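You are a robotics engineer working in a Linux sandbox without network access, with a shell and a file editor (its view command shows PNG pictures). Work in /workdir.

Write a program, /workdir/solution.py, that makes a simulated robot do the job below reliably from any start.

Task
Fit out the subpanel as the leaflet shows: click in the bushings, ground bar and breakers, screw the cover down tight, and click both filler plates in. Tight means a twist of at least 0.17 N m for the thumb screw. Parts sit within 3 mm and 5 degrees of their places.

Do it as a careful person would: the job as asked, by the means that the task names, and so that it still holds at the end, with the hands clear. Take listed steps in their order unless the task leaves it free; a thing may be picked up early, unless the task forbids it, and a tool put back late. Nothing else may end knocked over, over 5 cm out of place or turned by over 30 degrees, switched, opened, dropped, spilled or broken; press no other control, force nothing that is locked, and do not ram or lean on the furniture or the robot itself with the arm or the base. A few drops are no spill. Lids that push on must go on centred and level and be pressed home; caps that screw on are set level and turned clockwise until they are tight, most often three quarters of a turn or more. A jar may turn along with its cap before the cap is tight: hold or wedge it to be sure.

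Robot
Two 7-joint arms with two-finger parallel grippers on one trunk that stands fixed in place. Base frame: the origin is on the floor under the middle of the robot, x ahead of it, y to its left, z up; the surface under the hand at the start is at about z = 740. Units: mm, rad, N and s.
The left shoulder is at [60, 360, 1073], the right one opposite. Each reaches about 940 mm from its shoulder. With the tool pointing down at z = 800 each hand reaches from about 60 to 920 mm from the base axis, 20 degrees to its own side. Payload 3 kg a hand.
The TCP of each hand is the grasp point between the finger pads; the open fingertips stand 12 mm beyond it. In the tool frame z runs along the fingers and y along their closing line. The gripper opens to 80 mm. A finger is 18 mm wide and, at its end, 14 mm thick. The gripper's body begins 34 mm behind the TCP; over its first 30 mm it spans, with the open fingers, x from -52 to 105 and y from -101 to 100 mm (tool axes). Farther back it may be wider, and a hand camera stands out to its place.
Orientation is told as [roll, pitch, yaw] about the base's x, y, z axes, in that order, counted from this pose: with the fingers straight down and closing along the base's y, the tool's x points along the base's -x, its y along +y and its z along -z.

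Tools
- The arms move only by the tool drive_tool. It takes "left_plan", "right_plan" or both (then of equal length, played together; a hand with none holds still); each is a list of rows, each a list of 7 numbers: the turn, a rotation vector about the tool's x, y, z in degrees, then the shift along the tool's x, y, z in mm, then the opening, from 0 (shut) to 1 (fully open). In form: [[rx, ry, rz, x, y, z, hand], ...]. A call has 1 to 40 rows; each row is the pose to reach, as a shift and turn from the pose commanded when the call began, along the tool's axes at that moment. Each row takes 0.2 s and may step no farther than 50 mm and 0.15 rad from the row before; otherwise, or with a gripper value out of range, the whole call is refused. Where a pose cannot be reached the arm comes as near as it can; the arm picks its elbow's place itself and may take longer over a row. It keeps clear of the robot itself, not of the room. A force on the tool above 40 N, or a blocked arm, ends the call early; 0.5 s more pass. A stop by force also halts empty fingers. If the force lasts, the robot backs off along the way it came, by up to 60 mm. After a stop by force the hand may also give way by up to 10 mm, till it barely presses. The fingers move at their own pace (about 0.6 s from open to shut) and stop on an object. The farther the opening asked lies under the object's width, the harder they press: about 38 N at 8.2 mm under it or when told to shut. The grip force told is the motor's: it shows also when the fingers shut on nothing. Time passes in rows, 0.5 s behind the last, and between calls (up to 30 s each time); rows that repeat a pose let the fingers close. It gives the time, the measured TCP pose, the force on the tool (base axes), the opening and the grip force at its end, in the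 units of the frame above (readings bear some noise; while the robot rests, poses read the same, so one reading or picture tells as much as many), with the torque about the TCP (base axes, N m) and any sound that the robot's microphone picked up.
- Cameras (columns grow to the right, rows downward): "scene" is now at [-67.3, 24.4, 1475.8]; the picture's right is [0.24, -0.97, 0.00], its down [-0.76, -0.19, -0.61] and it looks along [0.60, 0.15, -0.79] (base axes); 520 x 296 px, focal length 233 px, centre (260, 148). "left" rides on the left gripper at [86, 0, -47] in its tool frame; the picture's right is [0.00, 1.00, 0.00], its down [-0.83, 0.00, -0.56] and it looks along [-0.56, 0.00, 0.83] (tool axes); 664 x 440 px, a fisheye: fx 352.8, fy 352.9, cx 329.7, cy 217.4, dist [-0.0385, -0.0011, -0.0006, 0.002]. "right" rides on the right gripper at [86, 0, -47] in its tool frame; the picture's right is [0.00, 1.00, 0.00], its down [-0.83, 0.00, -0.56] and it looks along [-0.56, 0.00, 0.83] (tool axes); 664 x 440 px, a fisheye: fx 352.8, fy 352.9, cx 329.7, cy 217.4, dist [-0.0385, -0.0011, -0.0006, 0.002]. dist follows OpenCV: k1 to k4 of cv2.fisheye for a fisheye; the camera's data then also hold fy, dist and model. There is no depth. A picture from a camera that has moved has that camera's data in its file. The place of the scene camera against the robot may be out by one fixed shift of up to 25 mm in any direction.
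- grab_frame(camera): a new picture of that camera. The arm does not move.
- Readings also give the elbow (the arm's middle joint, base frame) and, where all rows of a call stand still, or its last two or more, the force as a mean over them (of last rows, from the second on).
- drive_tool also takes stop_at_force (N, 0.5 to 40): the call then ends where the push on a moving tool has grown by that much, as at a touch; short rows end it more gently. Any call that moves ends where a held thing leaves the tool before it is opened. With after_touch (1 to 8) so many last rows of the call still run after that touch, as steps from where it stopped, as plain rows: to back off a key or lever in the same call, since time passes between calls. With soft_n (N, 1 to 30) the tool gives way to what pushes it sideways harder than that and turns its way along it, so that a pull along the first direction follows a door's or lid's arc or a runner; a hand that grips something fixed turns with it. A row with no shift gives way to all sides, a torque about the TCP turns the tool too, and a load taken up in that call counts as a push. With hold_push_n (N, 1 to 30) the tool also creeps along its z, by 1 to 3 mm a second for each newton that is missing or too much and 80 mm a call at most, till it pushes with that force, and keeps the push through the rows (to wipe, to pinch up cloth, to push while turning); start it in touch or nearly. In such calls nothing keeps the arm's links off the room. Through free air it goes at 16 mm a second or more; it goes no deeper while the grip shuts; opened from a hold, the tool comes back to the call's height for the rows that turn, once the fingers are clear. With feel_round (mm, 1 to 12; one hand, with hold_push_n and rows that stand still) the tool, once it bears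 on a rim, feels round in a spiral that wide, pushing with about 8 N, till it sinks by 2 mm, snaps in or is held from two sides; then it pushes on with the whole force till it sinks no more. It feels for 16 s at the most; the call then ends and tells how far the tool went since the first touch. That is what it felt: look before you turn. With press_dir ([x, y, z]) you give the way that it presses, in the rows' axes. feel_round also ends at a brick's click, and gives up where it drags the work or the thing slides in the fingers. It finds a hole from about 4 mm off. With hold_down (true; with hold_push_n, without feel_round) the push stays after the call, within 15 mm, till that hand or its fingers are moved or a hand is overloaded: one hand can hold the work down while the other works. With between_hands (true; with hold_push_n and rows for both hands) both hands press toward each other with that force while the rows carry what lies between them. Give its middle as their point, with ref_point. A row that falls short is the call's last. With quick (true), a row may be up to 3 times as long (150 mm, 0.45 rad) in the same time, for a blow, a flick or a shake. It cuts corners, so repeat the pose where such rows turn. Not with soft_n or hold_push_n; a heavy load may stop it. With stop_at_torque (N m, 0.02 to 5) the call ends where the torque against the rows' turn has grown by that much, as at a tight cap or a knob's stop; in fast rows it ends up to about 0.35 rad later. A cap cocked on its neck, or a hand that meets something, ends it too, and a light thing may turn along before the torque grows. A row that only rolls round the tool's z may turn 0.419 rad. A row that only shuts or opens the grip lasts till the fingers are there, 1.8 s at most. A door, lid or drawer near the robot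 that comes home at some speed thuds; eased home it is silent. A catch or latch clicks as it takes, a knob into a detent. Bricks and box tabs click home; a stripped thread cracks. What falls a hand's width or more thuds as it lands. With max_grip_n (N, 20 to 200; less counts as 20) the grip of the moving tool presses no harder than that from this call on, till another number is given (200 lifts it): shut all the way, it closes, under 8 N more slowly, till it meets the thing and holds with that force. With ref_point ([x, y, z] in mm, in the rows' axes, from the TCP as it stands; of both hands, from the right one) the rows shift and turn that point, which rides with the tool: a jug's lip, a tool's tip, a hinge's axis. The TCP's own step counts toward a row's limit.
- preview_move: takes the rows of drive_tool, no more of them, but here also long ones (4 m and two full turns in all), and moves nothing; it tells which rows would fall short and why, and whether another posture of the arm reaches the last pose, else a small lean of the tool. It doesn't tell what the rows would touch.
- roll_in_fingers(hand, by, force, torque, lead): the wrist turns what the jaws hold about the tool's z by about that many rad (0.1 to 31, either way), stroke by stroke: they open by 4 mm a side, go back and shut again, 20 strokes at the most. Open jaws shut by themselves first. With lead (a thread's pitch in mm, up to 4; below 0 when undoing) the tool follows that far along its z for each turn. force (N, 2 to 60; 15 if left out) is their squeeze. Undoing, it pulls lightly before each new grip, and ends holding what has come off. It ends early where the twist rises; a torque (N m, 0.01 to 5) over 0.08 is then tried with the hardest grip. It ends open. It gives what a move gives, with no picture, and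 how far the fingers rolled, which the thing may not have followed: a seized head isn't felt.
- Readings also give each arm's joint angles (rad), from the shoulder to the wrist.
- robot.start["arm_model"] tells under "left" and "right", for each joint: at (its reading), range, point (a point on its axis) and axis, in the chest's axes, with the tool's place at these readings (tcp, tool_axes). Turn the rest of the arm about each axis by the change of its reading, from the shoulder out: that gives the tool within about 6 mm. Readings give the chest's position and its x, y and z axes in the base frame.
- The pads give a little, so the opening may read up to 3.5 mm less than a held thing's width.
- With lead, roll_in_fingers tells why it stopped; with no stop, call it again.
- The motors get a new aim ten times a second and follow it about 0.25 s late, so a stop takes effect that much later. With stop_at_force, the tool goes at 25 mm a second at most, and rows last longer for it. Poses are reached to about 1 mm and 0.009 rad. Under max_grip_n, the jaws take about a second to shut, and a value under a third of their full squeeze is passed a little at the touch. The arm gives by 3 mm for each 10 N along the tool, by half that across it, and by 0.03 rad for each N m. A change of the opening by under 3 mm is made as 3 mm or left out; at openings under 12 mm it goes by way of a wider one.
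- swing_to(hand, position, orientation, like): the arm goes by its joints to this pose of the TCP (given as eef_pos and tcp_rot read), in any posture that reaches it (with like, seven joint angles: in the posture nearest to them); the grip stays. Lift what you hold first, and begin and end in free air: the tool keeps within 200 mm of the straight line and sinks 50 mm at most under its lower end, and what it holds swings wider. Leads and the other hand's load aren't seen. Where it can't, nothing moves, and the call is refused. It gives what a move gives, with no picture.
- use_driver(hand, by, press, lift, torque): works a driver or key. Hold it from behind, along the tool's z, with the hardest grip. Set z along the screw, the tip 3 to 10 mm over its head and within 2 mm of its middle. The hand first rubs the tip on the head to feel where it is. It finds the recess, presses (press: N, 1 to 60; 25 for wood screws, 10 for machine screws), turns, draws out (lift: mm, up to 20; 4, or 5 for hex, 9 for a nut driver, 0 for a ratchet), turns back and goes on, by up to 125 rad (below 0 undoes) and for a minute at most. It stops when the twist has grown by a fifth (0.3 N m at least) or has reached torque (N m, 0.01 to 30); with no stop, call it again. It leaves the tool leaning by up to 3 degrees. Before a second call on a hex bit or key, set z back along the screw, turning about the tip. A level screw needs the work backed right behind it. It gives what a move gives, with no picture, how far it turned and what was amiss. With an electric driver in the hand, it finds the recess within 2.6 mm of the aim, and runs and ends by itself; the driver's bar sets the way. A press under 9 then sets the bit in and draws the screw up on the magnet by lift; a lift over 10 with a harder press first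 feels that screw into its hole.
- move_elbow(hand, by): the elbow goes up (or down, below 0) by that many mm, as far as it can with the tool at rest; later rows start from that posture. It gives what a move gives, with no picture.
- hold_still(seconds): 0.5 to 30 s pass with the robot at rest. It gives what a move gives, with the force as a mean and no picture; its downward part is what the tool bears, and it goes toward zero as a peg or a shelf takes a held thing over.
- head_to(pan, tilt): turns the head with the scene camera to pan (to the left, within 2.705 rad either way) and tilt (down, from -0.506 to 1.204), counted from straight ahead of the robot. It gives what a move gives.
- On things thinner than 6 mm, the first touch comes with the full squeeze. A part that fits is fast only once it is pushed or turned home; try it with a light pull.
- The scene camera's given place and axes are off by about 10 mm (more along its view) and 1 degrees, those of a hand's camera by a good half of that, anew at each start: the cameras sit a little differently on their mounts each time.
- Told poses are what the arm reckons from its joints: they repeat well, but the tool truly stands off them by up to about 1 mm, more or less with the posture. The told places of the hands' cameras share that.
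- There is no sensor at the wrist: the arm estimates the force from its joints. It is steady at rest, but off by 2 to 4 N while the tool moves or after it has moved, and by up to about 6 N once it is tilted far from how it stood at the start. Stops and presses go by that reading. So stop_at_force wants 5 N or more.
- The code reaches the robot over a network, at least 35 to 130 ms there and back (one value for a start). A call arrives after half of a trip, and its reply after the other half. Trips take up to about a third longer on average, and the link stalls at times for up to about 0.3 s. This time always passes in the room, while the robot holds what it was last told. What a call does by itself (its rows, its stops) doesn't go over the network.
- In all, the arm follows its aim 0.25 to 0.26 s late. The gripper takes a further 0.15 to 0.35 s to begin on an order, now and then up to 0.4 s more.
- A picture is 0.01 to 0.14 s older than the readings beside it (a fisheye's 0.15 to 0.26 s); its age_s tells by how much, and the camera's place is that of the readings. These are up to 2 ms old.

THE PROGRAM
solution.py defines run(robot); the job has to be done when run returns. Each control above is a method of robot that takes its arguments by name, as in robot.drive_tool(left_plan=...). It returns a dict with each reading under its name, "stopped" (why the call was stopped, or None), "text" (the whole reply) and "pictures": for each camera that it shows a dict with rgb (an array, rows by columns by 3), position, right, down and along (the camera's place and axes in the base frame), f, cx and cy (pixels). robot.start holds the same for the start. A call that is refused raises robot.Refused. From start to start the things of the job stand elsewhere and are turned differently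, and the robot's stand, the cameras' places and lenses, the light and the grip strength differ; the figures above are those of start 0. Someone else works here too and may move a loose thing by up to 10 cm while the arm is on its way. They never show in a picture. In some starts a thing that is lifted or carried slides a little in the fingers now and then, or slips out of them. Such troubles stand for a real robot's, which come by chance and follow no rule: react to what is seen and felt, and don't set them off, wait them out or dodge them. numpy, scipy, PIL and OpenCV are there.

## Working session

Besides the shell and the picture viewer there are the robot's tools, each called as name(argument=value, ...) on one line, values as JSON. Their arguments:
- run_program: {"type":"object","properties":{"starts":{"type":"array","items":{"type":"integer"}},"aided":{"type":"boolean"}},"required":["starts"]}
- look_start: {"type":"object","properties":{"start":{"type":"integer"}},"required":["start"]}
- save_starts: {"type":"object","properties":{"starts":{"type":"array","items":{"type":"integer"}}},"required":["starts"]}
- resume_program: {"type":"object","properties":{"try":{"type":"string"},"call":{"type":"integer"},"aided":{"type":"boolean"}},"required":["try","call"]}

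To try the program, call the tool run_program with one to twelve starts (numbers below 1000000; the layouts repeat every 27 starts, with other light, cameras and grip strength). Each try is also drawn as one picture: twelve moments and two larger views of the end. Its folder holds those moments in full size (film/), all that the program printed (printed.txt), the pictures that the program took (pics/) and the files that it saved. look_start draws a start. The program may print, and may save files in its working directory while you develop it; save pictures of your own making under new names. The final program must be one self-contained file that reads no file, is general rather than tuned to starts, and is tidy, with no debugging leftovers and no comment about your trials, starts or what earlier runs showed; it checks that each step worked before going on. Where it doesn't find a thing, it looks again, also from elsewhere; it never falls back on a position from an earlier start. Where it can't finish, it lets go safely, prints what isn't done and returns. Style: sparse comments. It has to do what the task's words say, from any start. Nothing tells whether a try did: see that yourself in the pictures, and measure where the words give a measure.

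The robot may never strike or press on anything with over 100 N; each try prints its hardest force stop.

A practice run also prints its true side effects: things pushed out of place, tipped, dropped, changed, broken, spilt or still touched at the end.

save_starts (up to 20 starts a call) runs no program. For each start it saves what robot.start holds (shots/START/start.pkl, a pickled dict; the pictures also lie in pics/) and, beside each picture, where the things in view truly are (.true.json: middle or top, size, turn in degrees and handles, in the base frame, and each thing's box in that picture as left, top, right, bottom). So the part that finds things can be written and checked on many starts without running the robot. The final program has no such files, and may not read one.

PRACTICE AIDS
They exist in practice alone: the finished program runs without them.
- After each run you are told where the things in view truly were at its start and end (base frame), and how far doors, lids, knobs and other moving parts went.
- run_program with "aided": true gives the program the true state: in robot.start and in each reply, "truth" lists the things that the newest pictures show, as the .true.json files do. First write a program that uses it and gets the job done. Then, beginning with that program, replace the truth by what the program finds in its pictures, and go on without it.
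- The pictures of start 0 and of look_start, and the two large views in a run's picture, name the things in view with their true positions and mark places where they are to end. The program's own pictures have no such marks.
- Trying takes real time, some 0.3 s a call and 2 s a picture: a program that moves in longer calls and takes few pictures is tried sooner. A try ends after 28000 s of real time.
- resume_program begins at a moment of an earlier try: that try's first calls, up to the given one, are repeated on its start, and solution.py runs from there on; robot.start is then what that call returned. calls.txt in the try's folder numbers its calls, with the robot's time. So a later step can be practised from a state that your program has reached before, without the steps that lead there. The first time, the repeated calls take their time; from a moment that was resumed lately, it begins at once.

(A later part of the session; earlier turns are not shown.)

```bash
cd /workdir && sed -n 1,360p src/f_plan.py
```

```text
# ---------------------------------------------------------------- grasps and seats

HOVER = 125.0
PLAY = 9.0
HAND_POINTS = np.vstack([solid.skin(9 if solid is not HAND[-1] else 16) for solid in HAND])
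HAND_CORNERS = np.vstack([solid.corners for solid in HAND[:3]])
BALL_POINTS = unit([p for p in itertools.product((-1, 0, 1), (-1, 0, 1), (-1, 0)) if any(p)])


@functools.lru_cache(None)
def finger_points(gap):
    return np.vstack([solid.skin(4.5) for solid in finger_solids(gap)])


def from_above(tips, x=0.0, y=0.0, flip=0):
    """The tool pointing down on a part and closing along its y, with the fingertips at that height."""
    return shift(x, y, tips + 12) @ turn(Z, flip * np.pi) @ pose(DOWN)


# The grasps that leave room for the fingers at each part's seat, with the width that they hold.
FITTING = {
    NARROW: [(from_above(41.7, 2, flip=flip), 42) for flip in (0, 1)],
    WIDE: [(from_above(41.7, flip=flip), 42) for flip in (0, 1)],
    BUSHING: [(from_above(18), 27.4)],
    BAR: [(from_above(8, x), 10) for x in (0, -8, 8)],
    SCREW: [(from_above(19.5), 24)],
    FILLER: [(from_above(8.3, 2.5, flip=flip), 24) for flip in (0, 1)],
    COVER: [(from_above(21.3, y=-44, flip=flip), 14) for flip in (0, 1)],
}
# The grasps by which a second hand may take a part over.
TAKING = {**FITTING, COVER: [], SCREW: [(from_above(17), 24)], BUSHING: [(from_above(12), 27.4)],
          BAR: [(from_above(4, x), 10) for x in (-15, 15, -30, 30, -42, 42)]}


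@functools.lru_cache(None)
def grasps(shape):
    """Tool poses in the shape's frame, with their widths, their costs, and a number shared by similar ones."""
    pad = np.array(list(itertools.product(np.arange(-8, 9, 2), [0], np.arange(-5, 12, 2))), np.float32)
    offsets = np.array([shift(-x, 0, -z) for x in (-6, -3, 0, 3, 6) for z in (-1, 2, 4, 6, 8, 10, 12.5)])
    rows = [(T, width, 0.1 * k, -1 - k) for k, (T, width) in enumerate(FITTING[shape])]
    ways = itertools.product(shape.pinches, (0,) if shape.round else (0, np.pi), np.arange(0, 360, 7.5) * DEG)
    for kind, ((centre, line, width), flip, angle) in enumerate(ways):
        across = np.roll(line, 1)
        poses = pose(np.c_[np.cross(line, across), line, across], centre) @ turn(Z, flip) @ turn(Y, angle) @ offsets
        touch = np.array([shape.depth(apply(poses, pad + side * (width / 2 - 0.5) * Y)) < 0 for side in (1, -1)])
        for T, sides in zip(poses, touch.transpose(1, 0, 2)):
            if sides.sum(1).min() >= 6 and sides.sum() >= 20:
                contact = np.vstack([pad[side] for side in sides]).mean(0)
                lever = (apply(inv(T), shape.middle) - contact) * (1, 0, 1)
                cost = 40 / sides.sum() + 0.02 * np.linalg.norm(lever) + 0.03 * np.linalg.norm(contact - 3 * Z)
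                rows.append((T, width, cost, kind))
    return [np.array(column) for column in zip(*rows)]


@dataclasses.dataclass(eq=False)
class Seat:
    name: str           # of the part that goes there
    shape: Shape
    place: str
    home: np.ndarray    # the part's pose there, in the box's frame
    ways: list = (np.eye(4),)   # poses in which it may be brought in, from home
    thing: Thing = None
    done: bool = False
    tries: int = 0      # at making the thing in it fast


def seats():
    """The leaflet's steps, as groups of seats that may be filled in any order."""
    spins = [turn(Z, a * DEG) for a in (90, -90, 80, -80, 100, -100)]
    bushings = [Seat(BUSHING.name, BUSHING, f"hole {k + 1}", shift(x, y, 4.5), spins) for k, (x, y) in enumerate(KNOCKOUTS)]
    bar = Seat(BAR.name, BAR, "its clips", shift(0, -75, 11), list(shift(0, -1, 0) @ turn(X, -12 * DEG) @ BAR.alike))
    breakers = [Seat(f"{colour} {shape.name}", shape, f"slot {slots[0] + 1}", shift(SLOTS[list(slots)].mean(), 0, 26))
                for colour, shape, slots in BREAKERS]
    cover = Seat(COVER.name, COVER, "the box", shift(0, 0, 61))
    screws = [Seat(SCREW.name, SCREW, f"corner {k + 1}", shift(x, y, 58), list(shift(0, 0, 4) @ SCREW.alike))
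              for k, (x, y) in enumerate(CORNERS)]
    fillers = [Seat(FILLER.name, FILLER, f"slot {k + 1}", shift(SLOTS[k], 0, 65.5)) for k in (10, 11)]
    return [bushings, *([seat] for seat in (bar, *breakers, cover)), screws, *([seat] for seat in fillers)]


# ---------------------------------------------------------------- planning

@dataclasses.dataclass(eq=False)
class Stop:
    """A tool pose for an arm, with the pose and posture from which it is approached, and the thing in hand."""
    arm: object
    T: np.ndarray
    before: np.ndarray
    q: np.ndarray
    cost: float
    hold: np.ndarray = None     # the thing's pose in the tool's frame
    width: float = 0.0
    opening: float = 0.0        # of the fingers, when clear of the thing
    seat: Seat = None
    end: np.ndarray = None      # of a push


def awkwardness(poses):
    return 1.2 * np.arccos((-poses[..., 2, 2]).clip(-1, 1)) ** 2


def in_chunks(order, size, most):
    return [order[k:k + size] for k in range(0, min(len(order), most), size)]


def hands_apart(A, gap_a, B, gap_b):
    """How much two hands have to spare beyond a safe distance."""
    spare = np.inf
    for (T, gap), (U, other_gap) in (((A, gap_a), (B, gap_b)), ((B, gap_b), (A, gap_a))):
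        fingers, body = (apply(inv(U) @ T, points) for points in (finger_points(gap), HAND_POINTS))
        for points, solids, safe in ((fingers, finger_solids(other_gap), 2.5), (fingers, HAND, 6), (body, HAND, 8)):
            spare = min(spare, min(solid.depth(points).min() for solid in solids) - safe)
    return spare


def arms_apart(arm, q, other, other_q):
    """The gap between two arms, for postures of the first."""
    def balls(kinematics, postures):
        centres, radii = kinematics.balls(postures)
        hand = apply(kinematics.forward(postures)[0], [(0, -65, -70), (0, 65, -70), (85, 0, -65), (0, 0, -15)])
        return np.concatenate([centres, hand], axis=1), np.r_[radii, 55, 55, 30, 35]
    (a, ra), (b, rb) = balls(arm.kinematics, q), balls(other.kinematics, np.atleast_2d(other_q))
    gaps = np.linalg.norm(a[:, :, None] - b[:, None], axis=3) - ra[:, None] - rb
    return gaps[:, :-4].min((1, 2)), gaps.min((1, 2))


def planar(places, spins):
    T = np.tile(np.eye(4), (len(places), 1, 1))
    T[:, :2, :2] = np.moveaxis([[spins.real, -spins.imag], [spins.imag, spins.real]], 2, 0)
    T[:, :2, 3] = np.c_[places.real, places.imag]
    return T


class Field:
    """How far each cell of a grid lies outside a region, and which way leads out."""

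    def __init__(self, grid, mask):
        self.grid = grid
        self.distance = (ndimage.distance_transform_edt(~mask) - ndimage.distance_transform_edt(mask)) * grid.cell
        self.normal = flat(unit(np.dstack(np.gradient(ndimage.gaussian_filter(self.distance, 1.0)))))

    def deepest(self, places):
        """For each row of places: the least distance, the way out from there, and its column."""
        points = np.stack([places.real, places.imag], axis=-1)
        distances = self.grid.read(self.distance, points)
        k = np.arange(len(places)), distances.argmin(1)
        return distances[k], self.grid.read(self.normal, points[k]), k


class Slide:
    """How a thing slides on the table when fingertips push it slowly, also along a wall."""

    def __init__(self, own, height, walls, centre):
        self.own, self.walls, self.centre = Field(own.grid, own.heights > height), walls, centre
        self.outline = flat(own.grid.points(0)[(own.heights > 0) & ~grow(own.heights > 0, -1)])[::3] - centre

    def follow(self, tips, ways, friction, support):
        """Yields the thing's places and turns, and whether it is not jammed, for each 8 mm of the strokes."""
        place, spin = np.full(len(ways), self.centre), np.ones(len(ways), complex)
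        inertia = (support * np.abs(self.outline).max()) ** 2

        def give(lever, normal, depth, drag):
            force = normal * (1 + 1j * drag)
            torque = (lever.conj() * force).imag / inertia
            amount = np.clip(depth, 0, 4) / np.maximum(((force + 1j * lever * torque) * normal.conj()).real, 0.5)
            return place + amount * force, spin * np.exp(1j * amount * torque)

        for length in itertools.count(2, 2):
            points = tips + length * ways[:, None]
            for _ in range(2):
                distance, normal, k = self.own.deepest((points - place[:, None]) / spin[:, None] + self.centre)
                lever, normal = points[k] - place, -normal * spin
                stick = (ways - 1j * lever * (lever.conj() * ways).imag / (inertia + np.abs(lever) ** 2)) * normal.conj()
                place, spin = give(lever, normal, -distance, np.clip(stick.imag / np.maximum(stick.real, 1e-6), -friction, friction))
                levers = spin[:, None] * self.outline
                gap, normal, k = self.walls.deepest(place[:, None] + levers)
                place, spin = give(levers[k], normal, -gap, 0)
            if length % 8 == 0:
                yield place, spin, np.minimum(distance, gap) > -2.5


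class Planner:
    """Finds grasps, places and ways for one thing among all the others."""

    def __init__(self, scene, arms, thing=None, without=(), banned=(), margin=1.0):
        self.scene, self.arms, self.thing, self.banned, self.margin = scene, arms, thing, banned, margin
        self.others = [t for t in scene.things if t is not thing and t not in without]
        self.wide = scene.fixed.on(COARSE).with_things(self.others).widened(22)
        self.random = np.random.default_rng(len(banned))

    def reliefs(self):
        relief = self.scene.fixed.on(FINE).with_things(self.others)
        return relief.widened(2 * self.margin), relief.widened(4 * self.margin), relief.widened(9)

    def crowding(self, poses, opening, own=None):
        """A cost for each tool pose that grows as the hand nears other things; infinite where it would touch."""
        tight, safe, roomy = self.reliefs
        cost, left = np.full(len(poses), np.inf), np.arange(len(poses))
        fingers = finger_points(round(opening))
        checks = [(safe, HAND_CORNERS, 3), (tight, fingers[::7], 1.8), (safe, HAND_POINTS[::9], 3),
                  (tight, fingers, 1.8), (safe, HAND_POINTS, 3)]
        if own:
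            checks[2:2] = [(own, finger_points(max(0, round(opening - 4))), 0.2), (own, fingers, 0.2), (own, HAND_POINTS, 3)]
        for relief, points, least in checks:
            left = left[relief.clearance(apply(poses[left], points)) > least * self.margin]
        cost[left] = (np.clip(3 - roomy.clearance(apply(poses[left], fingers[::2])), 0, 4) * 0.1
                      + np.clip(12 - roomy.clearance(apply(poses[left], HAND_POINTS[::2])), 0, 12) * 0.06)
        return cost

    def arm_room(self, arm, q):
        centres, radii = arm.kinematics.balls(q)
        room = self.wide.clearance((centres[:, :, None] + radii[:, None, None] * BALL_POINTS).reshape(len(q), -1, 3))
        from_base = np.linalg.norm((centres[:, 3:] - arm.kinematics.points[0])[..., :2], axis=2).min(1) - 170
        from_other = np.linalg.norm((centres - arm.kinematics.points[0] * (1, -1, 1))[..., :2], axis=2) - radii - 170
        return np.min([room, from_base, from_other.min(1), centres[:, 3:, 0].min(1) - 110], axis=0)

    def reach(self, arm, poses, before=None):
        """Postures from which these tool poses are approached, and their costs; infinite if there is none."""
        before = raised(poses, HOVER) if before is None else before
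        kinematics, cost = arm.kinematics, np.full(len(poses), np.inf)
        q, ok = kinematics.solve(poses)
        for side, T in self.banned:
            if side == arm.side and len(poses):
                ok &= (np.linalg.norm((poses - T)[:, :3, 3], axis=1) > 25) | (np.linalg.norm(rotvec(inv(T) @ poses), axis=1) > 0.3)
        if ok.any():
            low = q[ok]
            q[ok], fine = kinematics.refine(before[ok], low)
            spare = np.minimum(*(np.minimum(p - kinematics.low, kinematics.high - p).min(1) for p in (low, q[ok])))
            fine &= (self.arm_room(arm, low) > 5) & (np.abs(q[ok] - low).max(1) < 0.9)
            cost[ok] = np.where(fine, 3 * np.clip(0.45 - spare, 0, 1) + np.abs(low[:, 2]) * 0.3
                                + 2 * np.clip(0.3 - np.abs(np.sin(low[:, 5])), 0, 1) + 3 * np.clip(low[:, 3] - 2.6, 0, 1), np.inf)
        return q, cost

    def hazards(self):
        """How bad each place of the table is for a thing to fall on."""
        box = Relief(TABLE).with_things([self.scene.box]).heights > 5
        cluttered = Relief(TABLE).with_things(self.others).heights > 0
        return 0.08 + np.max([1.0 * grow(box, 22), 0.6 * grow(~self.scene.open, 25), 0.25 * grow(cluttered, 15)], axis=0)

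    def way(self, arm, goal):
        """A clear way from the arm's posture to another, as the postures to swing through, or None.
        A load is carried over bare table where that can be done."""
        kinematics, other = arm.kinematics, next(a for a in self.arms if a is not arm)
        points = [HAND_CORNERS, HAND_POINTS[::8], finger_points(round(arm.gap))[::12]]
        points = np.vstack(points + ([apply(arm.hold, arm.thing.shape.skin)] if arm.thing else []))

        def room(q):
            return np.min([self.wide.clearance(apply(kinematics.forward(q)[0], points)), self.arm_room(arm, q),
                           arms_apart(arm, q, other, other.q)[1] - 10], axis=0)

        def moved(q, way):
            return kinematics.refine(shift(way) @ kinematics.forward(q[None])[0], q[None], 12)[0][0]

        def lifted(q, height):
            return moved(q, (-0.3 * height * (kinematics.forward(q[None])[0][0, 0, 3] > 650), 0, height))

        def postures(vias):
            return np.vstack([np.linspace(a, b, int(np.abs(b - a).max() / 0.04) + 4)
                              for a, b in itertools.pairwise([arm.q, *vias, goal])])

        def risk(vias):
            return TABLE.read(self.hazards, kinematics.forward(postures(vias))[0][:, :3, 3]).sum()

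        def split(a, b):
            p = kinematics.forward(np.linspace(a, b, 13))[0][:, :3, 3]
            bent = np.linalg.norm(p - np.linspace(p[0], p[-1], 13), axis=1).max()
            if bent < 110 and p[:, 2].min() > min(p[0, 2], p[-1, 2]) - 25:
                return [b]
            return split(a, (a + b) / 2) + split((a + b) / 2, b)

        least = min(15, room(np.array([arm.q, goal])).min() - 4)
        middle = (arm.q + goal) / 2
        options = itertools.chain(
            [[]], ([lifted(middle, h)] for h in (50, 120)),
            ([lifted(arm.q, h), lifted(goal, h)] for h in (60, 130, 220)),
            ([lifted(arm.q, 100), lifted(middle + self.random.normal(0, 0.3, 7), 150), lifted(goal, 100)] for _ in range(40)))
        if arm.thing and arm.thing.shape is not COVER and risk([]) > 6:
            detours = [[moved(arm.q + (goal - arm.q) * k / count, self.random.normal((0, 0, 15), (130, 130, 10)))
                        for k in range(1, count)] for count in (2, 3) * 40]
            options = itertools.chain(sorted([[], *detours], key=risk)[:30], options)
        for vias in options:
            if room(postures(vias)).min() > least:
                return [q for a, b in itertools.pairwise([arm.q, *vias, goal]) for q in split(a, b)]

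    def viewpoint(self, arm, eye, target):
        """A tool pose and posture that put the arm's camera at the eye and turn it to the target."""
        along = unit(target - eye)
        right = unit(np.cross(along, Y))
        camera = pose(np.c_[right, np.cross(along, right), along], eye)
        poses = np.array([camera @ turn(Z, roll * DEG) @ turn(X, nod * DEG) @ inv(CAMERA)
                          for roll in range(0, 360, 30) for nod in (0, 12)])
        q, cost = self.reach(arm, poses, poses)
        cost += 0.2 * np.abs(q - arm.q).sum(1) + 0.5 * awkwardness(poses)
        cost[self.wide.clearance(apply(poses, np.vstack([HAND_POINTS, finger_points(80)]))) < 25] = np.inf
        if np.isfinite(cost.min()):
            return poses[cost.argmin()], q[cost.argmin()]

    def grips(self, T, fitting=False):
        """The tool poses that come at the thing from above, and their numbers among its grasps and turns."""
        shape = self.thing.shape
        local, _, _, kinds = grasps(shape)
        turns, index = np.divmod(np.arange(shape.symmetry * len(local)), len(local))
        poses = T @ shape.alike[turns] @ local[index]
        good = (poses[:, 2, 2] < -0.15) & (np.abs(poses[:, 2, 1]) < (0.45 if not shape.round or abs(T[2, 2]) > 0.9 else 0.1))
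        good &= (kinds[index] < 0) | (not fitting or shape is SCREW)
        return poses[good], index[good], turns[good]

    def own_relief(self, T):
        shape, middle = self.thing.shape, apply(T, self.thing.shape.middle)
        own = Relief(Grid(middle - shape.radius - 10, middle + shape.radius + 10, 0.5)).with_things([Thing(shape, T)])
        return own.widened(1.5, 0)

    def picks(self, T, fitting=False):
        """Ways to take the thing up from a pose, the best first."""
        local, widths, costs, kinds = grasps(self.thing.shape)
        poses, index, turns = self.grips(T, fitting)
        cost, own = costs[index] + awkwardness(poses), self.own_relief(T)
        near = np.array([arm.kinematics.may_reach(poses) for arm in self.arms])
        cost[~near.any(0)] = np.inf
        for width in np.unique(widths):
            some = np.flatnonzero(np.isfinite(cost) & (widths[index] == width))
            cost[some] += self.crowding(poses[some], width + PLAY, own)
        picks = []
        for arm, within in zip(self.arms, near):
            order = np.argsort(cost)[:np.isfinite(cost).sum()]
            order = order[within[order]][:4000]
            groups = kinds[index[order]] * 100 + turns[order]
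            rank = np.array([np.sum(groups[:k] == group) for k, group in enumerate(groups)], int)
            for chosen in (order[rank == 0][:300], order[rank > 0][::-1][:300]):
                postures, strain = self.reach(arm, poses[chosen])
                strain += 0.001 * np.clip(-arm.sign * T[1, 3], 0, None)
                picks += [Stop(arm, poses[k], raised(poses[k], HOVER), q, cost[k] + extra, inv(local[index[k]]),
                               widths[index[k]], widths[index[k]] + PLAY)
                          for k, q, extra in zip(chosen, postures, strain) if np.isfinite(extra)]
                if np.isfinite(strain).sum() > 5:
                    break
        return sorted(picks, key=lambda pick: pick.cost)

    def to_seat(self, arm, hold, width, seats):
        """The best way to bring the held thing into one of the seats, if its hold allows that."""
        shape = self.thing.shape
        if shape is not SCREW:
            spin = shape.alike if shape.round else [np.eye(4)]
            errors = [inv(T) @ S @ inv(hold) for T, w in FITTING[shape] for S in spin if abs(w - width) < 1]
            if not any(np.linalg.norm(rotvec(E)) < 0.09 and np.all(np.abs(E[:3, 3]) < (4, 3, 2.2)) for E in errors):
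                return None
        options = [(seat, self.scene.box.T @ seat.home @ T @ inv(hold)) for seat in seats for T in seat.ways]
        poses = np.array([T for _, T in options])
        postures, cost = self.reach(arm, poses)
        cost += np.array([0.02 * k for seat in seats for k in range(len(seat.ways))]) * (shape is not SCREW)
        if shape is SCREW:
            cost += self.crowding(poses, width + PLAY) + 2 * awkwardness(poses)
        k = cost.argmin()
        if np.isfinite(cost[k]):
            return Stop(arm, poses[k], raised(poses[k], HOVER), postures[k], cost[k], hold, width, width + PLAY,
                        options[k][0])
```

```bash
cd /workdir && sed -n 361,700p src/f_plan.py
```

```text
    def direct(self, T, seats):
        """A pick from this pose that goes straight into a seat."""
        best, known = None, {}
        for pick in self.picks(T, fitting=True):
            key = (pick.arm, pick.hold.round(1).tobytes())
            if best and pick.cost > best.cost or key not in known and len(known) > 30:
                break
            if key not in known:
                known[key] = self.to_seat(pick.arm, pick.hold, pick.width, seats)
            if known[key] and (not best or pick.cost + known[key].cost < best.cost):
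                best = dataclasses.replace(pick, cost=pick.cost + known[key].cost)
        return best

    def rests_for(self, hold, width, upright):
        """The ways of resting in which a hand with this hold can set the thing down, each with a cost."""
        shape, found = self.thing.shape, []
        for k, rest in enumerate(shape.rests[:1] if upright else shape.rests):
            for T in rest @ (shape.alike if shape.symmetry > 1 and abs(rest[2, 2]) < 0.9 else shape.alike[:1]):
                T = shape.settled(T, 0)
                tool = T @ inv(hold)
                if abs(tool[2, 1]) < 0.2 and tool[2, 2] < -0.1:
                    body, tips = (apply(tool, points)[:, 2].min() for points in (HAND_CORNERS, finger_points(round(width))))
                    if body > 4 and tips > -0.5:
                        unsteady = k == 0 and shape is SCREW or k > 2
                        found.append((awkwardness(tool) + 4 / body + (k > 0) + 3 * unsteady, raised(T, max(0, 2 - tips))))
        return sorted(found, key=lambda rest: rest[0])

    def room(self):
        """How far each place on the table is from anything."""
        taken = (self.reliefs[0].on(TABLE).heights > 0) | ~self.scene.open
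        taken[:15] = True
        return ndimage.distance_transform_edt(~taken) * TABLE.cell

    def spots(self):
        """Free places on the table, with a cost that favours room and nearness to both arms."""
        places = Grid((250, -560), (700, 620), 30).points(TABLE_Z).reshape(-1, 3)
        room = TABLE.read(self.room, places) - self.thing.shape.radius
        cost = np.linalg.norm(places[:, :2] - (390, self.scene.box.T[1, 3] / 2), axis=1) / 250 + np.clip(70 - room, 0, 70) / 30
        return places[room > 12], cost[room > 12]

    def to_table(self, arm, hold, width, upright=False, wanted=None, away=None):
        """A way to set the held thing down, in a pose that is wanted, or away from a place."""
        places, costs = self.spots
        if away is not None:
            distance = np.linalg.norm(places[:, :2] - away[:2], axis=1)
            costs = 0.5 * costs + 10 * (distance < 190) + (np.abs(places[:, 1] - self.scene.box.T[1, 3] / 2) < 150)
        yaws = np.array([turn(Z, a * DEG) for a in range(0, 360, 15)])
        for _, rest in self.rests_for(hold, width, upright)[:2]:
            k, j = np.divmod(np.arange(len(places) * len(yaws)), len(yaws))
            poses = (yaws @ rest @ inv(hold))[j]
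            poses[:, :3, 3] += places[k]
            cost, tries = costs[k] + self.random.random(len(k)) * 0.4, 0
            for some in in_chunks(np.argsort(cost), 250, 3000):
                total = cost[some] + self.crowding(raised(poses[some], 0.8), width + PLAY + 6) * 2
                some, total = some[np.isfinite(total)], total[np.isfinite(total)]
                postures, strain = self.reach(arm, poses[some])
                for n in np.argsort(total + strain)[:min(np.isfinite(strain).sum(), 6)]:
                    T, tries = poses[some[n]], tries + 1
                    if not wanted or wanted(T @ hold):
                        return Stop(arm, T, raised(T, HOVER), postures[n], total[n] + strain[n], hold, width, width + PLAY + 3)
                if tries > 15:
                    break

    def nearest_place(self, arm):
        """A way to set the held thing down as it hangs, as near as there is room."""
        load = apply(arm.hold, self.thing.shape.skin)
        lowest = min(apply(arm.T, points)[:, 2].min() - spare
                     for points, spare in ((load, 0), (finger_points(round(arm.gap)), 2.5), (HAND_CORNERS, 6)))
        ways = Grid((-400, -500), (400, 500), 20).points(TABLE_Z - lowest).reshape(-1, 3)
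        closed, opening = Relief(TABLE, 99 * grow(~self.scene.open, 10)), min(arm.gap + PLAY + 6, 80)
        room = TABLE.read(self.room, ways + apply(arm.T, load).mean(0)) - self.thing.shape.radius
        for some in in_chunks(np.argsort(np.linalg.norm(ways, axis=1) + 3 * np.clip(25 - room, 0, 60)), 60, len(ways)):
            poses = np.array([shift(way) @ arm.T for way in ways[some]])
            under = apply(poses, load) * (1, 1, 0) + TABLE_Z * Z
            poses = poses[(self.reliefs[2].clearance(under) > -1) & (closed.clearance(under) > -1) & (under[..., 0].min(1) > 230)]
            poses = poses[np.isfinite(self.crowding(poses, opening))]
            for T, q, cost in zip(poses, *self.reach(arm, poses)):
                if np.isfinite(cost):
                    beneath = np.linalg.norm((T - arm.T)[:2, 3]) < 1
                    return Stop(arm, T, arm.T if beneath else raised(T, HOVER), q, cost, arm.hold, arm.width, opening)

    def above(self, poses, rolling=False):
        """The best arm and way of bringing a tool to one of these poses, or None."""
        stops = [Stop(arm, T, raised(T, HOVER), q, cost + 0.3 * np.abs(q - arm.q).sum() + rolling * abs(q[6] + 0.8))
                 for arm in self.arms for T, q, cost in zip(poses, *self.reach(arm, poses)) if np.isfinite(cost)]
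        return min(stops, key=lambda stop: stop.cost, default=None)

    def takes(self, hold, width):
        """Grasps by which the other hand can take the thing over, each with a cost."""
        shape, giver, found = self.thing.shape, inv(hold), []
        for (T, w), S in itertools.product(TAKING[shape], shape.alike[::max(1, shape.symmetry // 12)]):
            if (S @ T)[:3, 2] @ giver[:3, 2] > 0.35:
                continue
            spare = np.inf
            for back, opened in ((0, False), (0, True), (12, True), (30, True), (60, True)):
                off, more = shift(0, 0, -back), opened * (PLAY + 3)
                spare = min(spare, hands_apart(giver, round(width), S @ T @ off, round(w + more)))
                if spare > 0 and opened:
                    spare = min(spare, hands_apart(giver @ off, round(width + more), S @ T, round(w)))
                if spare <= 0:
                    break
            if spare > 0:
                found.append((2 / (1 + spare) + 0.02 * abs(T[0, 3]), S @ T, w))
        return sorted(found, key=lambda take: take[0])

    def to_hand(self, arm, hold, width):
        """Where both hands meet to pass the thing over: the giver's stop and the taker's."""
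        other = next(a for a in self.arms if a is not arm)
        for _, take, taken_width in self.takes(hold, width)[:4]:
            poses = np.tile(np.eye(4), (6000, 1, 1))
            poses[:, :3, :3] = Rotation.random(len(poses), rng=self.random).as_matrix()
            poses = poses @ shift(-self.thing.shape.middle)
            poses[:, :3, 3] += self.random.uniform((380, -100, 930), (520, 100, 1000), (len(poses), 3))
            tools = poses @ inv(hold), poses @ take
            cost = -sum(T[:, :3, 2] @ unit((0.25, -0.7 * a.sign, -0.65)) for T, a in zip(tools, (arm, other)))
            for some in in_chunks(np.argsort(cost), 150, 900):
                back = [T[some] @ shift(0, 0, -110) for T in tools]
                (q, strain), (other_q, other_strain) = (
                    self.reach(a, T[some], B) for a, T, B in zip((arm, other), tools, back))
                total = cost[some] + strain + other_strain
                for n in np.argsort(total)[:np.isfinite(total).sum()]:
                    give, grab = (T[some[n]] for T in tools)
                    there = [a.kinematics.refine(T[None], p[n:n + 1])[0] for a, T, p in ((arm, give, q), (other, grab, other_q))]
                    room = min(self.wide.clearance(apply(T, HAND_POINTS)) for T in (give, grab))
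                    if room > 50 and min(arms_apart(arm, there[0], other, there[1])[0],
                                         arms_apart(other, there[1], arm, there[0])[0]) > 10:
                        return (Stop(arm, give, back[0][n], there[0][0], total[n], hold, width, width + PLAY + 3),
                                Stop(other, grab, back[1][n], other_q[n], total[n], inv(take), taken_width,
                                     taken_width + PLAY + 3))

    def turning(self, picks):
        """The picks after which the thing can be stood upright, the best first."""
        rated = [(pick.cost + rests[0][0], k) for k, pick in enumerate(picks[:400] if self.thing.shape is not SCREW else ())
                 for rests in [self.rests_for(pick.hold, pick.width, True)] if rests]
        return [picks[k] for _, k in sorted(rated)]

    def passing(self, picks):
        """The picks after which the other hand can take the thing over, the best first."""
        if self.thing.shape in (NARROW, WIDE) and abs(self.thing.T[2, 1]) < 0.7 and self.thing.T[2, 2] > -0.7:
            return []
        rated = []
        for k, pick in enumerate(picks[:60]):
            rated += [(pick.cost + take[0], k) for take in self.takes(pick.hold, pick.width)[:1]]
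            if len(rated) >= 8:
                break
        return [picks[k] for _, k in sorted(rated)]

    def onward(self, arm, hold, width, seats, passed=False):
        """What to do next with the held thing, as one stop or as the two stops of a pass."""
        def promising(T):
            picks = self.picks(T)
            return (any(pick.T[2, 2] > -0.95 for pick in self.turning(picks)[:3]) or self.passing(picks)
                    or self.direct(T, seats))

        pick = Stop(arm, None, None, None, 0, hold, width)
        return (self.to_seat(arm, hold, width, seats)
                or self.turning([pick]) and self.to_table(arm, hold, width, True, lambda T: self.direct(T, seats))
                or not passed and self.passing([pick]) and self.to_hand(arm, hold, width)
                or self.to_table(arm, hold, width, wanted=promising) or self.to_table(arm, hold, width))

    def first_pick(self, seats):
        """The pick that takes the thing farthest on its way into a seat, or None."""
        picks = self.picks(self.thing.T)
        for pick in self.turning(picks)[:4]:
            if self.to_table(pick.arm, pick.hold, pick.width, True, lambda T: self.direct(T, seats)):
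                return pick
        for pick in self.passing(picks)[:3]:
            if self.to_hand(pick.arm, pick.hold, pick.width):
                return pick
        return self.moving(picks)

    def moving(self, picks):
        """The best of the picks for just putting the thing elsewhere."""
        rated = [(pick.cost + rests[0][0], k) for k, pick in enumerate(picks[:100])
                 for rests in [self.rests_for(pick.hold, pick.width, False)] if rests]
        return next((picks[k] for _, k in sorted(rated)[:5] if self.to_table(picks[k].arm, picks[k].hold, picks[k].width)), None)

    # ------------------------------------------------------------ pushing

    def handy_places(self):
        """A sample of the places and turns near the thing's own from which a hand could take it."""
        thing, count = self.thing, 60000
        poses, index, _ = self.grips(thing.T)
        widths, own = grasps(thing.shape)[1][index], self.own_relief(thing.T)
        fine = [k for k in self.random.permutation(len(poses))[:1500] if own.clearance(apply(poses[k], HAND_CORNERS)) > 5
                and own.clearance(apply(poses[k], finger_points(round(widths[k] + PLAY)))) > 0.2]
        k = self.random.choice(fine, count) if fine else np.zeros(0, int)
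        places = flat(thing.middle) + self.random.uniform(-170, 170, (len(k), 2)) @ (1, 1j)
        spins = np.exp(2j * np.pi * self.random.random(len(k)))
        moves = planar(places, spins) @ shift(*-thing.middle[:2], 0)
        poses = moves @ poses[k]
        good = self.reliefs[1].clearance(apply(moves @ thing.T, thing.shape.corners[::3]) * (1, 1, 0) + TABLE_Z * Z) > -1
        good &= np.any([arm.kinematics.may_reach(poses) for arm in self.arms], axis=0)
        for width in np.unique(widths):
            some = np.flatnonzero(good & (widths[k] == width))
            good[some] = np.isfinite(self.crowding(poses[some], width + PLAY))
        good = np.flatnonzero(good)
        good = good[np.argsort(np.abs(places[good] - flat(thing.middle)))][:1500]
        good = good[np.any([np.isfinite(self.reach(arm, poses[good])[1]) for arm in self.arms], axis=0)]
        return places[good], spins[good]

    def strokes(self, own, gap, height, count=400):
        """Random tool poses that have a fingertip right beside a relief, with the ways to push it from there."""
        field, tips = Field(own.grid, own.heights > height), finger_points(gap)[finger_points(gap)[:, 2] > 11]
        beside = self.random.choice(own.grid.points(0)[(field.distance > 3) & (field.distance < 26)], 15000)
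        angles = self.random.normal(0, (10, 20, 360), (len(beside), 3))
        drawn, kept = np.c_[beside[:, :2], angles], np.zeros((0, 5))

        def poses_of(rows):
            poses = np.tile(np.eye(4), (len(rows), 1, 1))
            poses[:, :3, :3] = Rotation.from_euler("xyz", rows[:, 2:], degrees=True).as_matrix() @ DOWN
            points = apply(poses, tips)
            poses[:, :3, 3] = np.insert(rows[:, :2], 2, TABLE_Z + height, axis=1) - points[range(len(rows)), points[..., 2].argmin(1)]
            return poses, *field.deepest(flat(apply(poses, tips)))[:2]

        for _ in range(3):
            poses, distance, _ = poses_of(drawn)
            good = (distance > 2.5) & (distance < 9) & np.any([arm.kinematics.may_reach(poses) for arm in self.arms], axis=0)
            good[good] = np.isfinite(self.crowding(poses[good], gap, own))
            kept = np.vstack([kept, drawn[good]])
            if not 0 < len(kept) < count:
                break
            drawn = self.random.choice(kept, 4000) + self.random.normal(0, (8, 8, 4, 5, 8), (4000, 5))
        if not len(kept):
            return np.zeros((0, 4, 4)), np.zeros(0)
        poses, _, normal = poses_of(self.random.choice(kept, count))
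        return poses, -normal * np.exp(1j * self.random.uniform(-1.2, 1.2, count))

    def best_stroke(self, options):
        """The first of the strokes, each a cost, two tool poses and an opening, that an arm can make."""
        for some in in_chunks(sorted(options, key=lambda option: option[0]), 150, 1500):
            costs, starts, ends, gaps = (np.array(column) for column in zip(*some))
            found = []
            for arm in self.arms:
                q, strain = self.reach(arm, starts)
                there, fine = arm.kinematics.refine(ends, q)
                total = np.where(fine & (self.arm_room(arm, there) > 5), costs + strain, np.inf)
                k = total.argmin()
                found.append(Stop(arm, starts[k], raised(starts[k], HOVER), q[k], total[k], opening=gaps[k], end=ends[k]))
            best = min(found, key=lambda stop: stop.cost)
            if np.isfinite(best.cost):
                return best

    def push(self):
        """A stroke of the fingertips that brings the thing nearer to where a hand can take it, or None."""
        thing, centre = self.thing, flat(self.thing.middle)
        places, spins = self.handy_places()
        if len(places) < 12:
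            return None

        def where(place, spin):
            spin = 0.8 * thing.shape.radius * spin ** thing.shape.symmetry / thing.shape.symmetry * (not thing.shape.round)
            return np.stack([place.real, place.imag, spin.real, spin.imag], axis=-1)

        handy = KDTree(where(places, spins))
        now = handy.query(where(centre, np.complex128(1)), 10)[0].mean()
        own = Relief(Grid(thing.middle - thing.shape.radius - 30, thing.middle + thing.shape.radius + 30, 1)).with_things([thing])
        walls = Field(FINE, self.scene.fixed.on(FINE).with_things([self.scene.box]).heights > 0)
        rest = Field(FINE, Relief(FINE).with_things([t for t in self.others if t in self.scene.loose]).heights > 0)
        options = []
        for gap, height in itertools.product((0, 24, 80), (3, 10.5) if thing.shape is not SCREW else (3,)):
            if height > own.heights.max() - 5:
                continue
            slide = Slide(own, height, walls, centre)
            least = min(2, rest.deepest(slide.outline[None] + centre)[0][0] - 1)
            poses, ways = self.strokes(own, gap, height)
            tips = apply(poses, finger_points(gap)[finger_points(gap)[:, 2] > -12])
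            tips = np.where(tips[..., 2] < TABLE_Z + own.heights.max(), flat(tips), 0)
            going = np.ones(len(poses), bool)
            models = [slide.follow(tips, ways, *model) for model in ((0.15, 0.6), (0.8, 1.0))]
            for length, outcomes in zip(range(8, 97, 8), zip(*models)):
                ends = planar(ways * length, np.ones(len(ways))) @ poses
                going[going] = np.isfinite(self.crowding(ends[going], gap))
                for place, spin, free in outcomes:
                    going &= free & (rest.deepest(place[:, None] + spin[:, None] * slide.outline)[0] > least)
                cost = np.max([handy.query(where(place, spin), 10)[0].mean(1) for place, spin, _ in outcomes], axis=0)
                options += [(cost[k] / 3 + 0.005 * length + awkwardness(poses[k]), poses[k], ends[k], gap)
                            for k in np.flatnonzero(going & (cost < now - 3))]
        return self.best_stroke(options)

    def blockers(self, works):
        """The loose things that have to go before something works with the thing."""
        def works_without(things):
            return works(Planner(self.scene, self.arms, self.thing, things, self.banned, self.margin))

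        def distance(other):
            return other.depth(apply(self.thing.T, self.thing.shape.corners)).min()

        near = sorted((t for t in self.scene.loose if t is not self.thing and distance(t) < 130), key=distance)
        if not near or not works_without(near):
            return []
        for other in near[::-1]:
            if len(near) > 1 and works_without([t for t in near if t is not other]):
                near.remove(other)
        return near


def choose(scene, arms, seats, banned=(), margin=1.0):
    """The thing to handle next for these seats, its pick or push, and the thing it is to make room for, if any."""
    planners = [Planner(scene, arms, t, (), banned, margin) for t in scene.loose if t.name == seats[0].name]
    direct = [(pick, p.thing) for p in planners for pick in [p.direct(p.thing.T, seats)] if pick]
    if direct:
        pick, thing = min(direct, key=lambda option: option[0].cost)
        return thing, pick, None
    for planner in planners:
        pick = planner.first_pick(seats)
        if pick:
            return planner.thing, pick, None
    queue, seen = [(p, p.thing) for p in planners], [p.thing for p in planners]
    for planner, goal in queue:
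        for works in (lambda p: p.picks(p.thing.T), Planner.push):
            push = works is Planner.push and planner.push()
            if push:
                return planner.thing, push, None
            for thing in planner.blockers(works) if len(seen) < 12 else ():
                if thing not in seen:
                    other = Planner(scene, arms, thing, (), banned, margin)
                    pick = other.moving(other.picks(thing.T))
                    if pick:
                        return thing, pick, goal
                    queue.append((other, goal))
                    seen.append(thing)
```

```bash
cd /workdir && sed -n 1,280p src/g_job.py
```

```text
# ---------------------------------------------------------------- the job

def view_pose(x, y, height, heading, slant):
    """The tool pose that has the hand's camera at this place, looking that far off the vertical."""
    return (shift(x, y, TABLE_Z + height) @ turn(Z, heading * DEG) @ turn(Y, (34.2 - slant) * DEG) @ pose(DOWN)
            @ shift(-CAMERA[:3, 3]))


CALIBRATION = {
    side: [(370 - 86 * np.cos(a * DEG), y - 86 * np.sin(a * DEG), 167, a, 34.2) for a in (-90, 0, 90, 180)]
    + [(370 + 50 * np.cos(a * DEG), y + 50 * np.sin(a * DEG), 240, a, 0) for a in (135, 45, -45, -135)]
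    for side, y in (("left", 100), ("right", 30))}
OVERVIEW = {
    "left": [(570, 100, 330, -90, 5), (780, 80, 410, 180, 5), (820, 300, 410, 180, 0), (800, 520, 400, 180, 10),
             (600, 330, 330, 90, 10), (600, 620, 330, -90, 10), (330, 560, 330, 0, 20), (330, 320, 330, 0, 25)],
    "right": [(330, -80, 330, 30, 20), (570, -100, 330, 90, 10), (790, -90, 410, 180, 5), (850, -280, 410, 180, -5),
              (830, -500, 400, 180, 10), (600, -330, 330, -90, 5), (600, -580, 330, 90, 20), (330, -320, 330, 0, 25),
              (330, -560, 330, 20, 20)],
}
IN_THE_PADS = [1, 3, 5]     # a held thing can only turn about the closing line and slide along the pads


# How each part goes in: the height over its seat at which it is still free, the height under which it has
# entered, the places to try in the box's frame, and how far to feel round from each.
Entry = collections.namedtuple("Entry", "free entered offsets spiral")
ENTRIES = {
    BUSHING: Entry(12, 3.8, [(0, 0), (0, -2)], 4),
    BAR: Entry(15, 6.5, [(0, 0), (1.4, 0), (-1.4, 0), (0, -1.5), (2.8, -0.7), (-2.8, -0.7), (1.4, -1.5), (-1.4, -1.5)], 0),
    NARROW: Entry(18, 3.0, [(1.2, 0), (2.5, 0)], 3),
    WIDE: Entry(18, 3.0, [(0.8, 0), (2.5, 0)], 3),
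    COVER: Entry(18, 2.0, [(-0.5, 0), (-1, 1), (-1, -1)], 3),
    SCREW: Entry(15, 4.0, [(0, 0), (1, 1)], 4),
    FILLER: Entry(12, 3.0, [(0, 0), (1, 0)], 3),
}
# Where fingertips press each part home, and their gap. On a breaker one finger bears, clear of its controls.
TOPS = {
    BUSHING: (shift(0, 0, 23) @ turn(Z, np.pi / 2), 0),
    BAR: (shift(0, 2, 16) @ turn(Z, np.pi / 2), 0),
    NARROW: (shift(0, 9, 55.5), 31),
    WIDE: (shift(0, 9, 55.5), 31),
    FILLER: (shift(0, 0, 22.3), 0),
}
PATIENCE = 40       # steps in which one more part has to be fitted; troubles and searches count for more


class Job:
    def __init__(self, robot):
        self.robot, self.scene, self.groups = robot, Scene(), seats()
        self.arms = [Arm(robot, side) for side in ("left", "right")]
        self.attempt = None     # the stop that is being tried
        self.banned = []        # sides and tool poses that have led to trouble
        self.unsure = []        # places to look at again
        self.searches = 0

    def other(self, arm):
        return next(a for a in self.arms if a is not arm)

    def planner(self):
        return Planner(self.scene, self.arms, next((a.thing for a in self.arms if a.thing), None), banned=self.banned)

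    # ------------------------------------------------------------ getting about

    def swing(self, arm, T, q):
        """Takes an arm to a pose and posture; where a swing is refused, it goes a part of the way straight."""
        def tool_at(posture):
            return arm.kinematics.forward(posture[None])[0][0]

        for _ in range(7):
            way = self.planner().way(arm, q)
            if way is None:
                break
            try:
                for via in way:
                    arm.swing(T if via is way[-1] else tool_at(via), via)
            except self.robot.Refused:
                part = tool_at(arm.q + (via - arm.q) * min(1, 0.4 / np.abs(via - arm.q).max()))
                if not arm.go(part, 25) or apart(arm.T, part)[0] > 25:
                    break
            if np.all(np.array(apart(arm.T, T)) < (12, 0.1)):
                return
        raise Trouble(f"the {arm.side} arm finds no clear way")

    def park(self, arm):
        T = shift(300, 680 * arm.sign, 1080) @ pose(DOWN)
        if apart(arm.T, T)[0] > 30:
            self.swing(arm, T, arm.kinematics.solve(T)[0][0])

    def travel(self, arm, T, q):
        if np.any(np.array(apart(arm.T, T)) > (3, 0.03)):
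            self.park(self.other(arm))
            self.swing(arm, T, q)

    def approach(self, stop):
        self.attempt = stop
        self.travel(stop.arm, stop.before, stop.q)

    def clear_off(self, arm):
        """Lifts a hand, with whatever it holds, well over the work."""
        height = np.clip(TABLE_Z + 170 - arm.T[2, 3], 0, HOVER)
        if height > 5 and self.draw_back(arm, min(25, height) * Z):
            arm.rise(height - min(25, height), 25)

    def draw_back(self, arm, way):
        """Takes the hand off the work, edging toward the box's middle if it catches there."""
        goal, inward = shift(way) @ arm.T, unit((self.scene.box.middle - arm.T[:3, 3]) * (1, 1, 0))
        for k in range(4):
            if arm.go(shift(2 * k * inward) @ goal, 6, stop_at_force=12 + 4 * k):
                return True
            arm.go(shift(2 * inward - Z) @ arm.T)
        return False

    # ------------------------------------------------------------ looking

    def pictures_from(self, arm, places):
        views = []
        for T, q in places:
            try:
                self.travel(arm, T, q)
            except Trouble:
                continue
            views.append(arm.look())
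        return views

    def survey(self):
        """Pictures of the whole table; the first round also shows how the cameras sit."""
        views = []
        for arm in self.arms:
            fresh = not arm.mount.any()
            poses = np.array([view_pose(*place) for place in CALIBRATION[arm.side] * fresh + OVERVIEW[arm.side]])
            postures, found = arm.kinematics.solve(poses)
            mine = self.pictures_from(arm, zip(poses[found], postures[found]))
            if fresh:
                arm.calibrate(mine)
            views += mine
        if not self.scene.box and not self.scene.find_large(views):
            raise Trouble("the box or its cover is not to be seen")
        self.scene.find_parts(views)
        for place in self.scene.doubtful(views)[:6]:
            if self.scene.lacking():
                self.look_round(place)

    def views_round(self, target):
        planner, views = Planner(self.scene, self.arms), []
        start = 2.4 * self.searches
        for arm in sorted(self.arms, key=lambda a: -a.sign * (target[1] - 20)):
            for radius, height in ((100, 270), (200, 330)):
                for a in start + np.arange(5) * 0.4 * np.pi:
                    eye = target + (radius * np.cos(a), radius * np.sin(a), height)
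                    found = len(views) < 5 and planner.viewpoint(arm, eye, target)
                    views += self.pictures_from(arm, [found] if found else [])
            if len(views) >= 3:
                break
        return views

    def look_round(self, place):
        """Looks at a place from several sides and brings the scene up to date there."""
        views = self.views_round(np.r_[place[:2], TABLE_Z])
        if views:
            self.scene.find_parts(views, place)
        self.note("look", None, None, self.scene.lacking(), shift(place))

    def search(self):
        self.searches += 1
        self.survey()

    def note(self, *_):
        pass

    # ------------------------------------------------------------ handling

    def grip(self, thing, stop, goal):
        arm = stop.arm
        error = inv(arm.T) @ goal
        arm.set_fingers(0)
        if not arm.holds(stop.width):
            self.note("miss", None, None, arm.gap, error)
            arm.set_fingers(stop.opening)
            raise Trouble(f"the {arm.side} hand did not get hold of the {thing.name}")
        slid = np.zeros(6)
        slid[IN_THE_PADS] = np.r_[rotvec(error), error[:3, 3]][IN_THE_PADS]
        arm.thing, arm.hold, arm.width, arm.dangling = thing, twist(slid) @ stop.hold, stop.width, False

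    def release(self, arm, opening):
        arm.thing.T = arm.T @ arm.hold
        arm.thing = None
        arm.set_fingers(opening)

    def go_down_to(self, thing, stop):
        """Brings the fingers down beside a thing, by a last look from over it. Returns the tool's pose, or
        None if the look calls for a new plan."""
        arm, planned, name = stop.arm, thing.T, thing.name
        self.approach(stop)
        arm.opening = stop.opening
        arm.go(stop.before)
        seen = self.scene.confirm(thing, [arm.look()])
        if seen is False:
            raise Trouble(f"the {name} is not where it was")
        self.note("pick", thing, thing.T, thing.share, inv(planned) @ thing.T)
        upright_and_round = thing.shape.round and abs(planned[2, 2]) > 0.9 and thing.T[2, 2] * planned[2, 2] > 0
        goal = (shift((thing.T - planned)[:3, 3]) if upright_and_round else thing.T @ inv(planned)) @ stop.T
        if thing.name != name or np.any(np.array(apart(goal, stop.T)) > (3.5, 0.08)):
            return None
        arm.go(raised(goal, 85), 25)
        if not arm.lower(goal) and (stop.end is None or apart(arm.T, goal)[0] > 6):
            self.note("met", None, None, arm.force, inv(goal) @ arm.T)
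            raise Trouble(f"the {arm.side} hand met something on its way to the {name}")
        return goal

    def pick(self, thing, stop):
        goal = self.go_down_to(thing, stop)
        if goal is None:
            return False
        self.grip(thing, stop, goal)
        self.scene.loose.remove(thing)
        stop.arm.rise(15, 5)
        stop.arm.rise(HOVER - 15, 25)
        if stop.arm.stopped:
            raise Trouble(f"the {thing.name} caught on something")
        return True

    def push(self, thing, stop):
        arm, way = stop.arm, (stop.end - stop.T)[:3, 3]
        if self.go_down_to(thing, stop) is None:
            return
        self.unsure.append(thing.middle + way)
        self.scene.loose.remove(thing)
        if arm.stopped:
            arm.rise(1.5)
        arm.go(shift(way) @ arm.T, 5, stop_at_force=10)
        self.note("pushed", None, None, arm.stopped, inv(stop.end) @ arm.T)
        arm.go(shift(-4 * unit(way)) @ arm.T)
        self.clear_off(arm)

    def put_down(self, stop):
        arm, thing = stop.arm, stop.arm.thing
        self.approach(stop)
        if arm.T[2, 3] > stop.T[2, 3] + 85:
            arm.go(raised(stop.T, 85), 25)
        if arm.T[2, 3] > stop.T[2, 3] + 14 and not arm.lower(raised(stop.T, 14)):
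            if arm.T[2, 3] > stop.T[2, 3] + 30 and not arm.dangling or not arm.stopped:
                raise Trouble(f"the {thing.name} met something on its way down")
        else:
            arm.rise(-16, 1.5, stop_at_force=5)
        self.note("down", None, None, arm.T[2, 3] - stop.T[2, 3], inv(stop.T) @ arm.T)
        self.release(arm, stop.opening)
        thing.T = thing.shape.settled(stop.T @ stop.hold, TABLE_Z)
        self.scene.loose.append(thing)
        if arm.T[2, 3] > stop.T[2, 3] + 5:
            self.unsure.append(thing.middle)
        arm.rise(30, 8)
        arm.rise(HOVER - 30)

    def pass_over(self, give, take):
        giver, taker, thing = give.arm, take.arm, give.arm.thing
        self.attempt = give
        self.travel(giver, give.T, give.q)
        giver.settle(give.T)
        self.swing(taker, take.before, take.q)
        taker.opening = take.opening
        goal = giver.T @ giver.hold @ inv(take.hold)
        try:
            taker.settle(goal @ shift(0, 0, -45))
            if not taker.lower(goal):
                raise Trouble("the hands met in passing")
            self.grip(thing, take, goal)
        except Trouble:
            taker.go(take.before, 15)
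            self.park(taker)
            raise
        self.release(giver, give.opening)
        giver.step(shift(0, 0, -25), 8)
        giver.step(shift(0, 0, -75))
        self.park(giver)
        taker.step(shift(0, 0, -30), 10)

    # ------------------------------------------------------------ fitting

    def enter(self, arm, goal):
```

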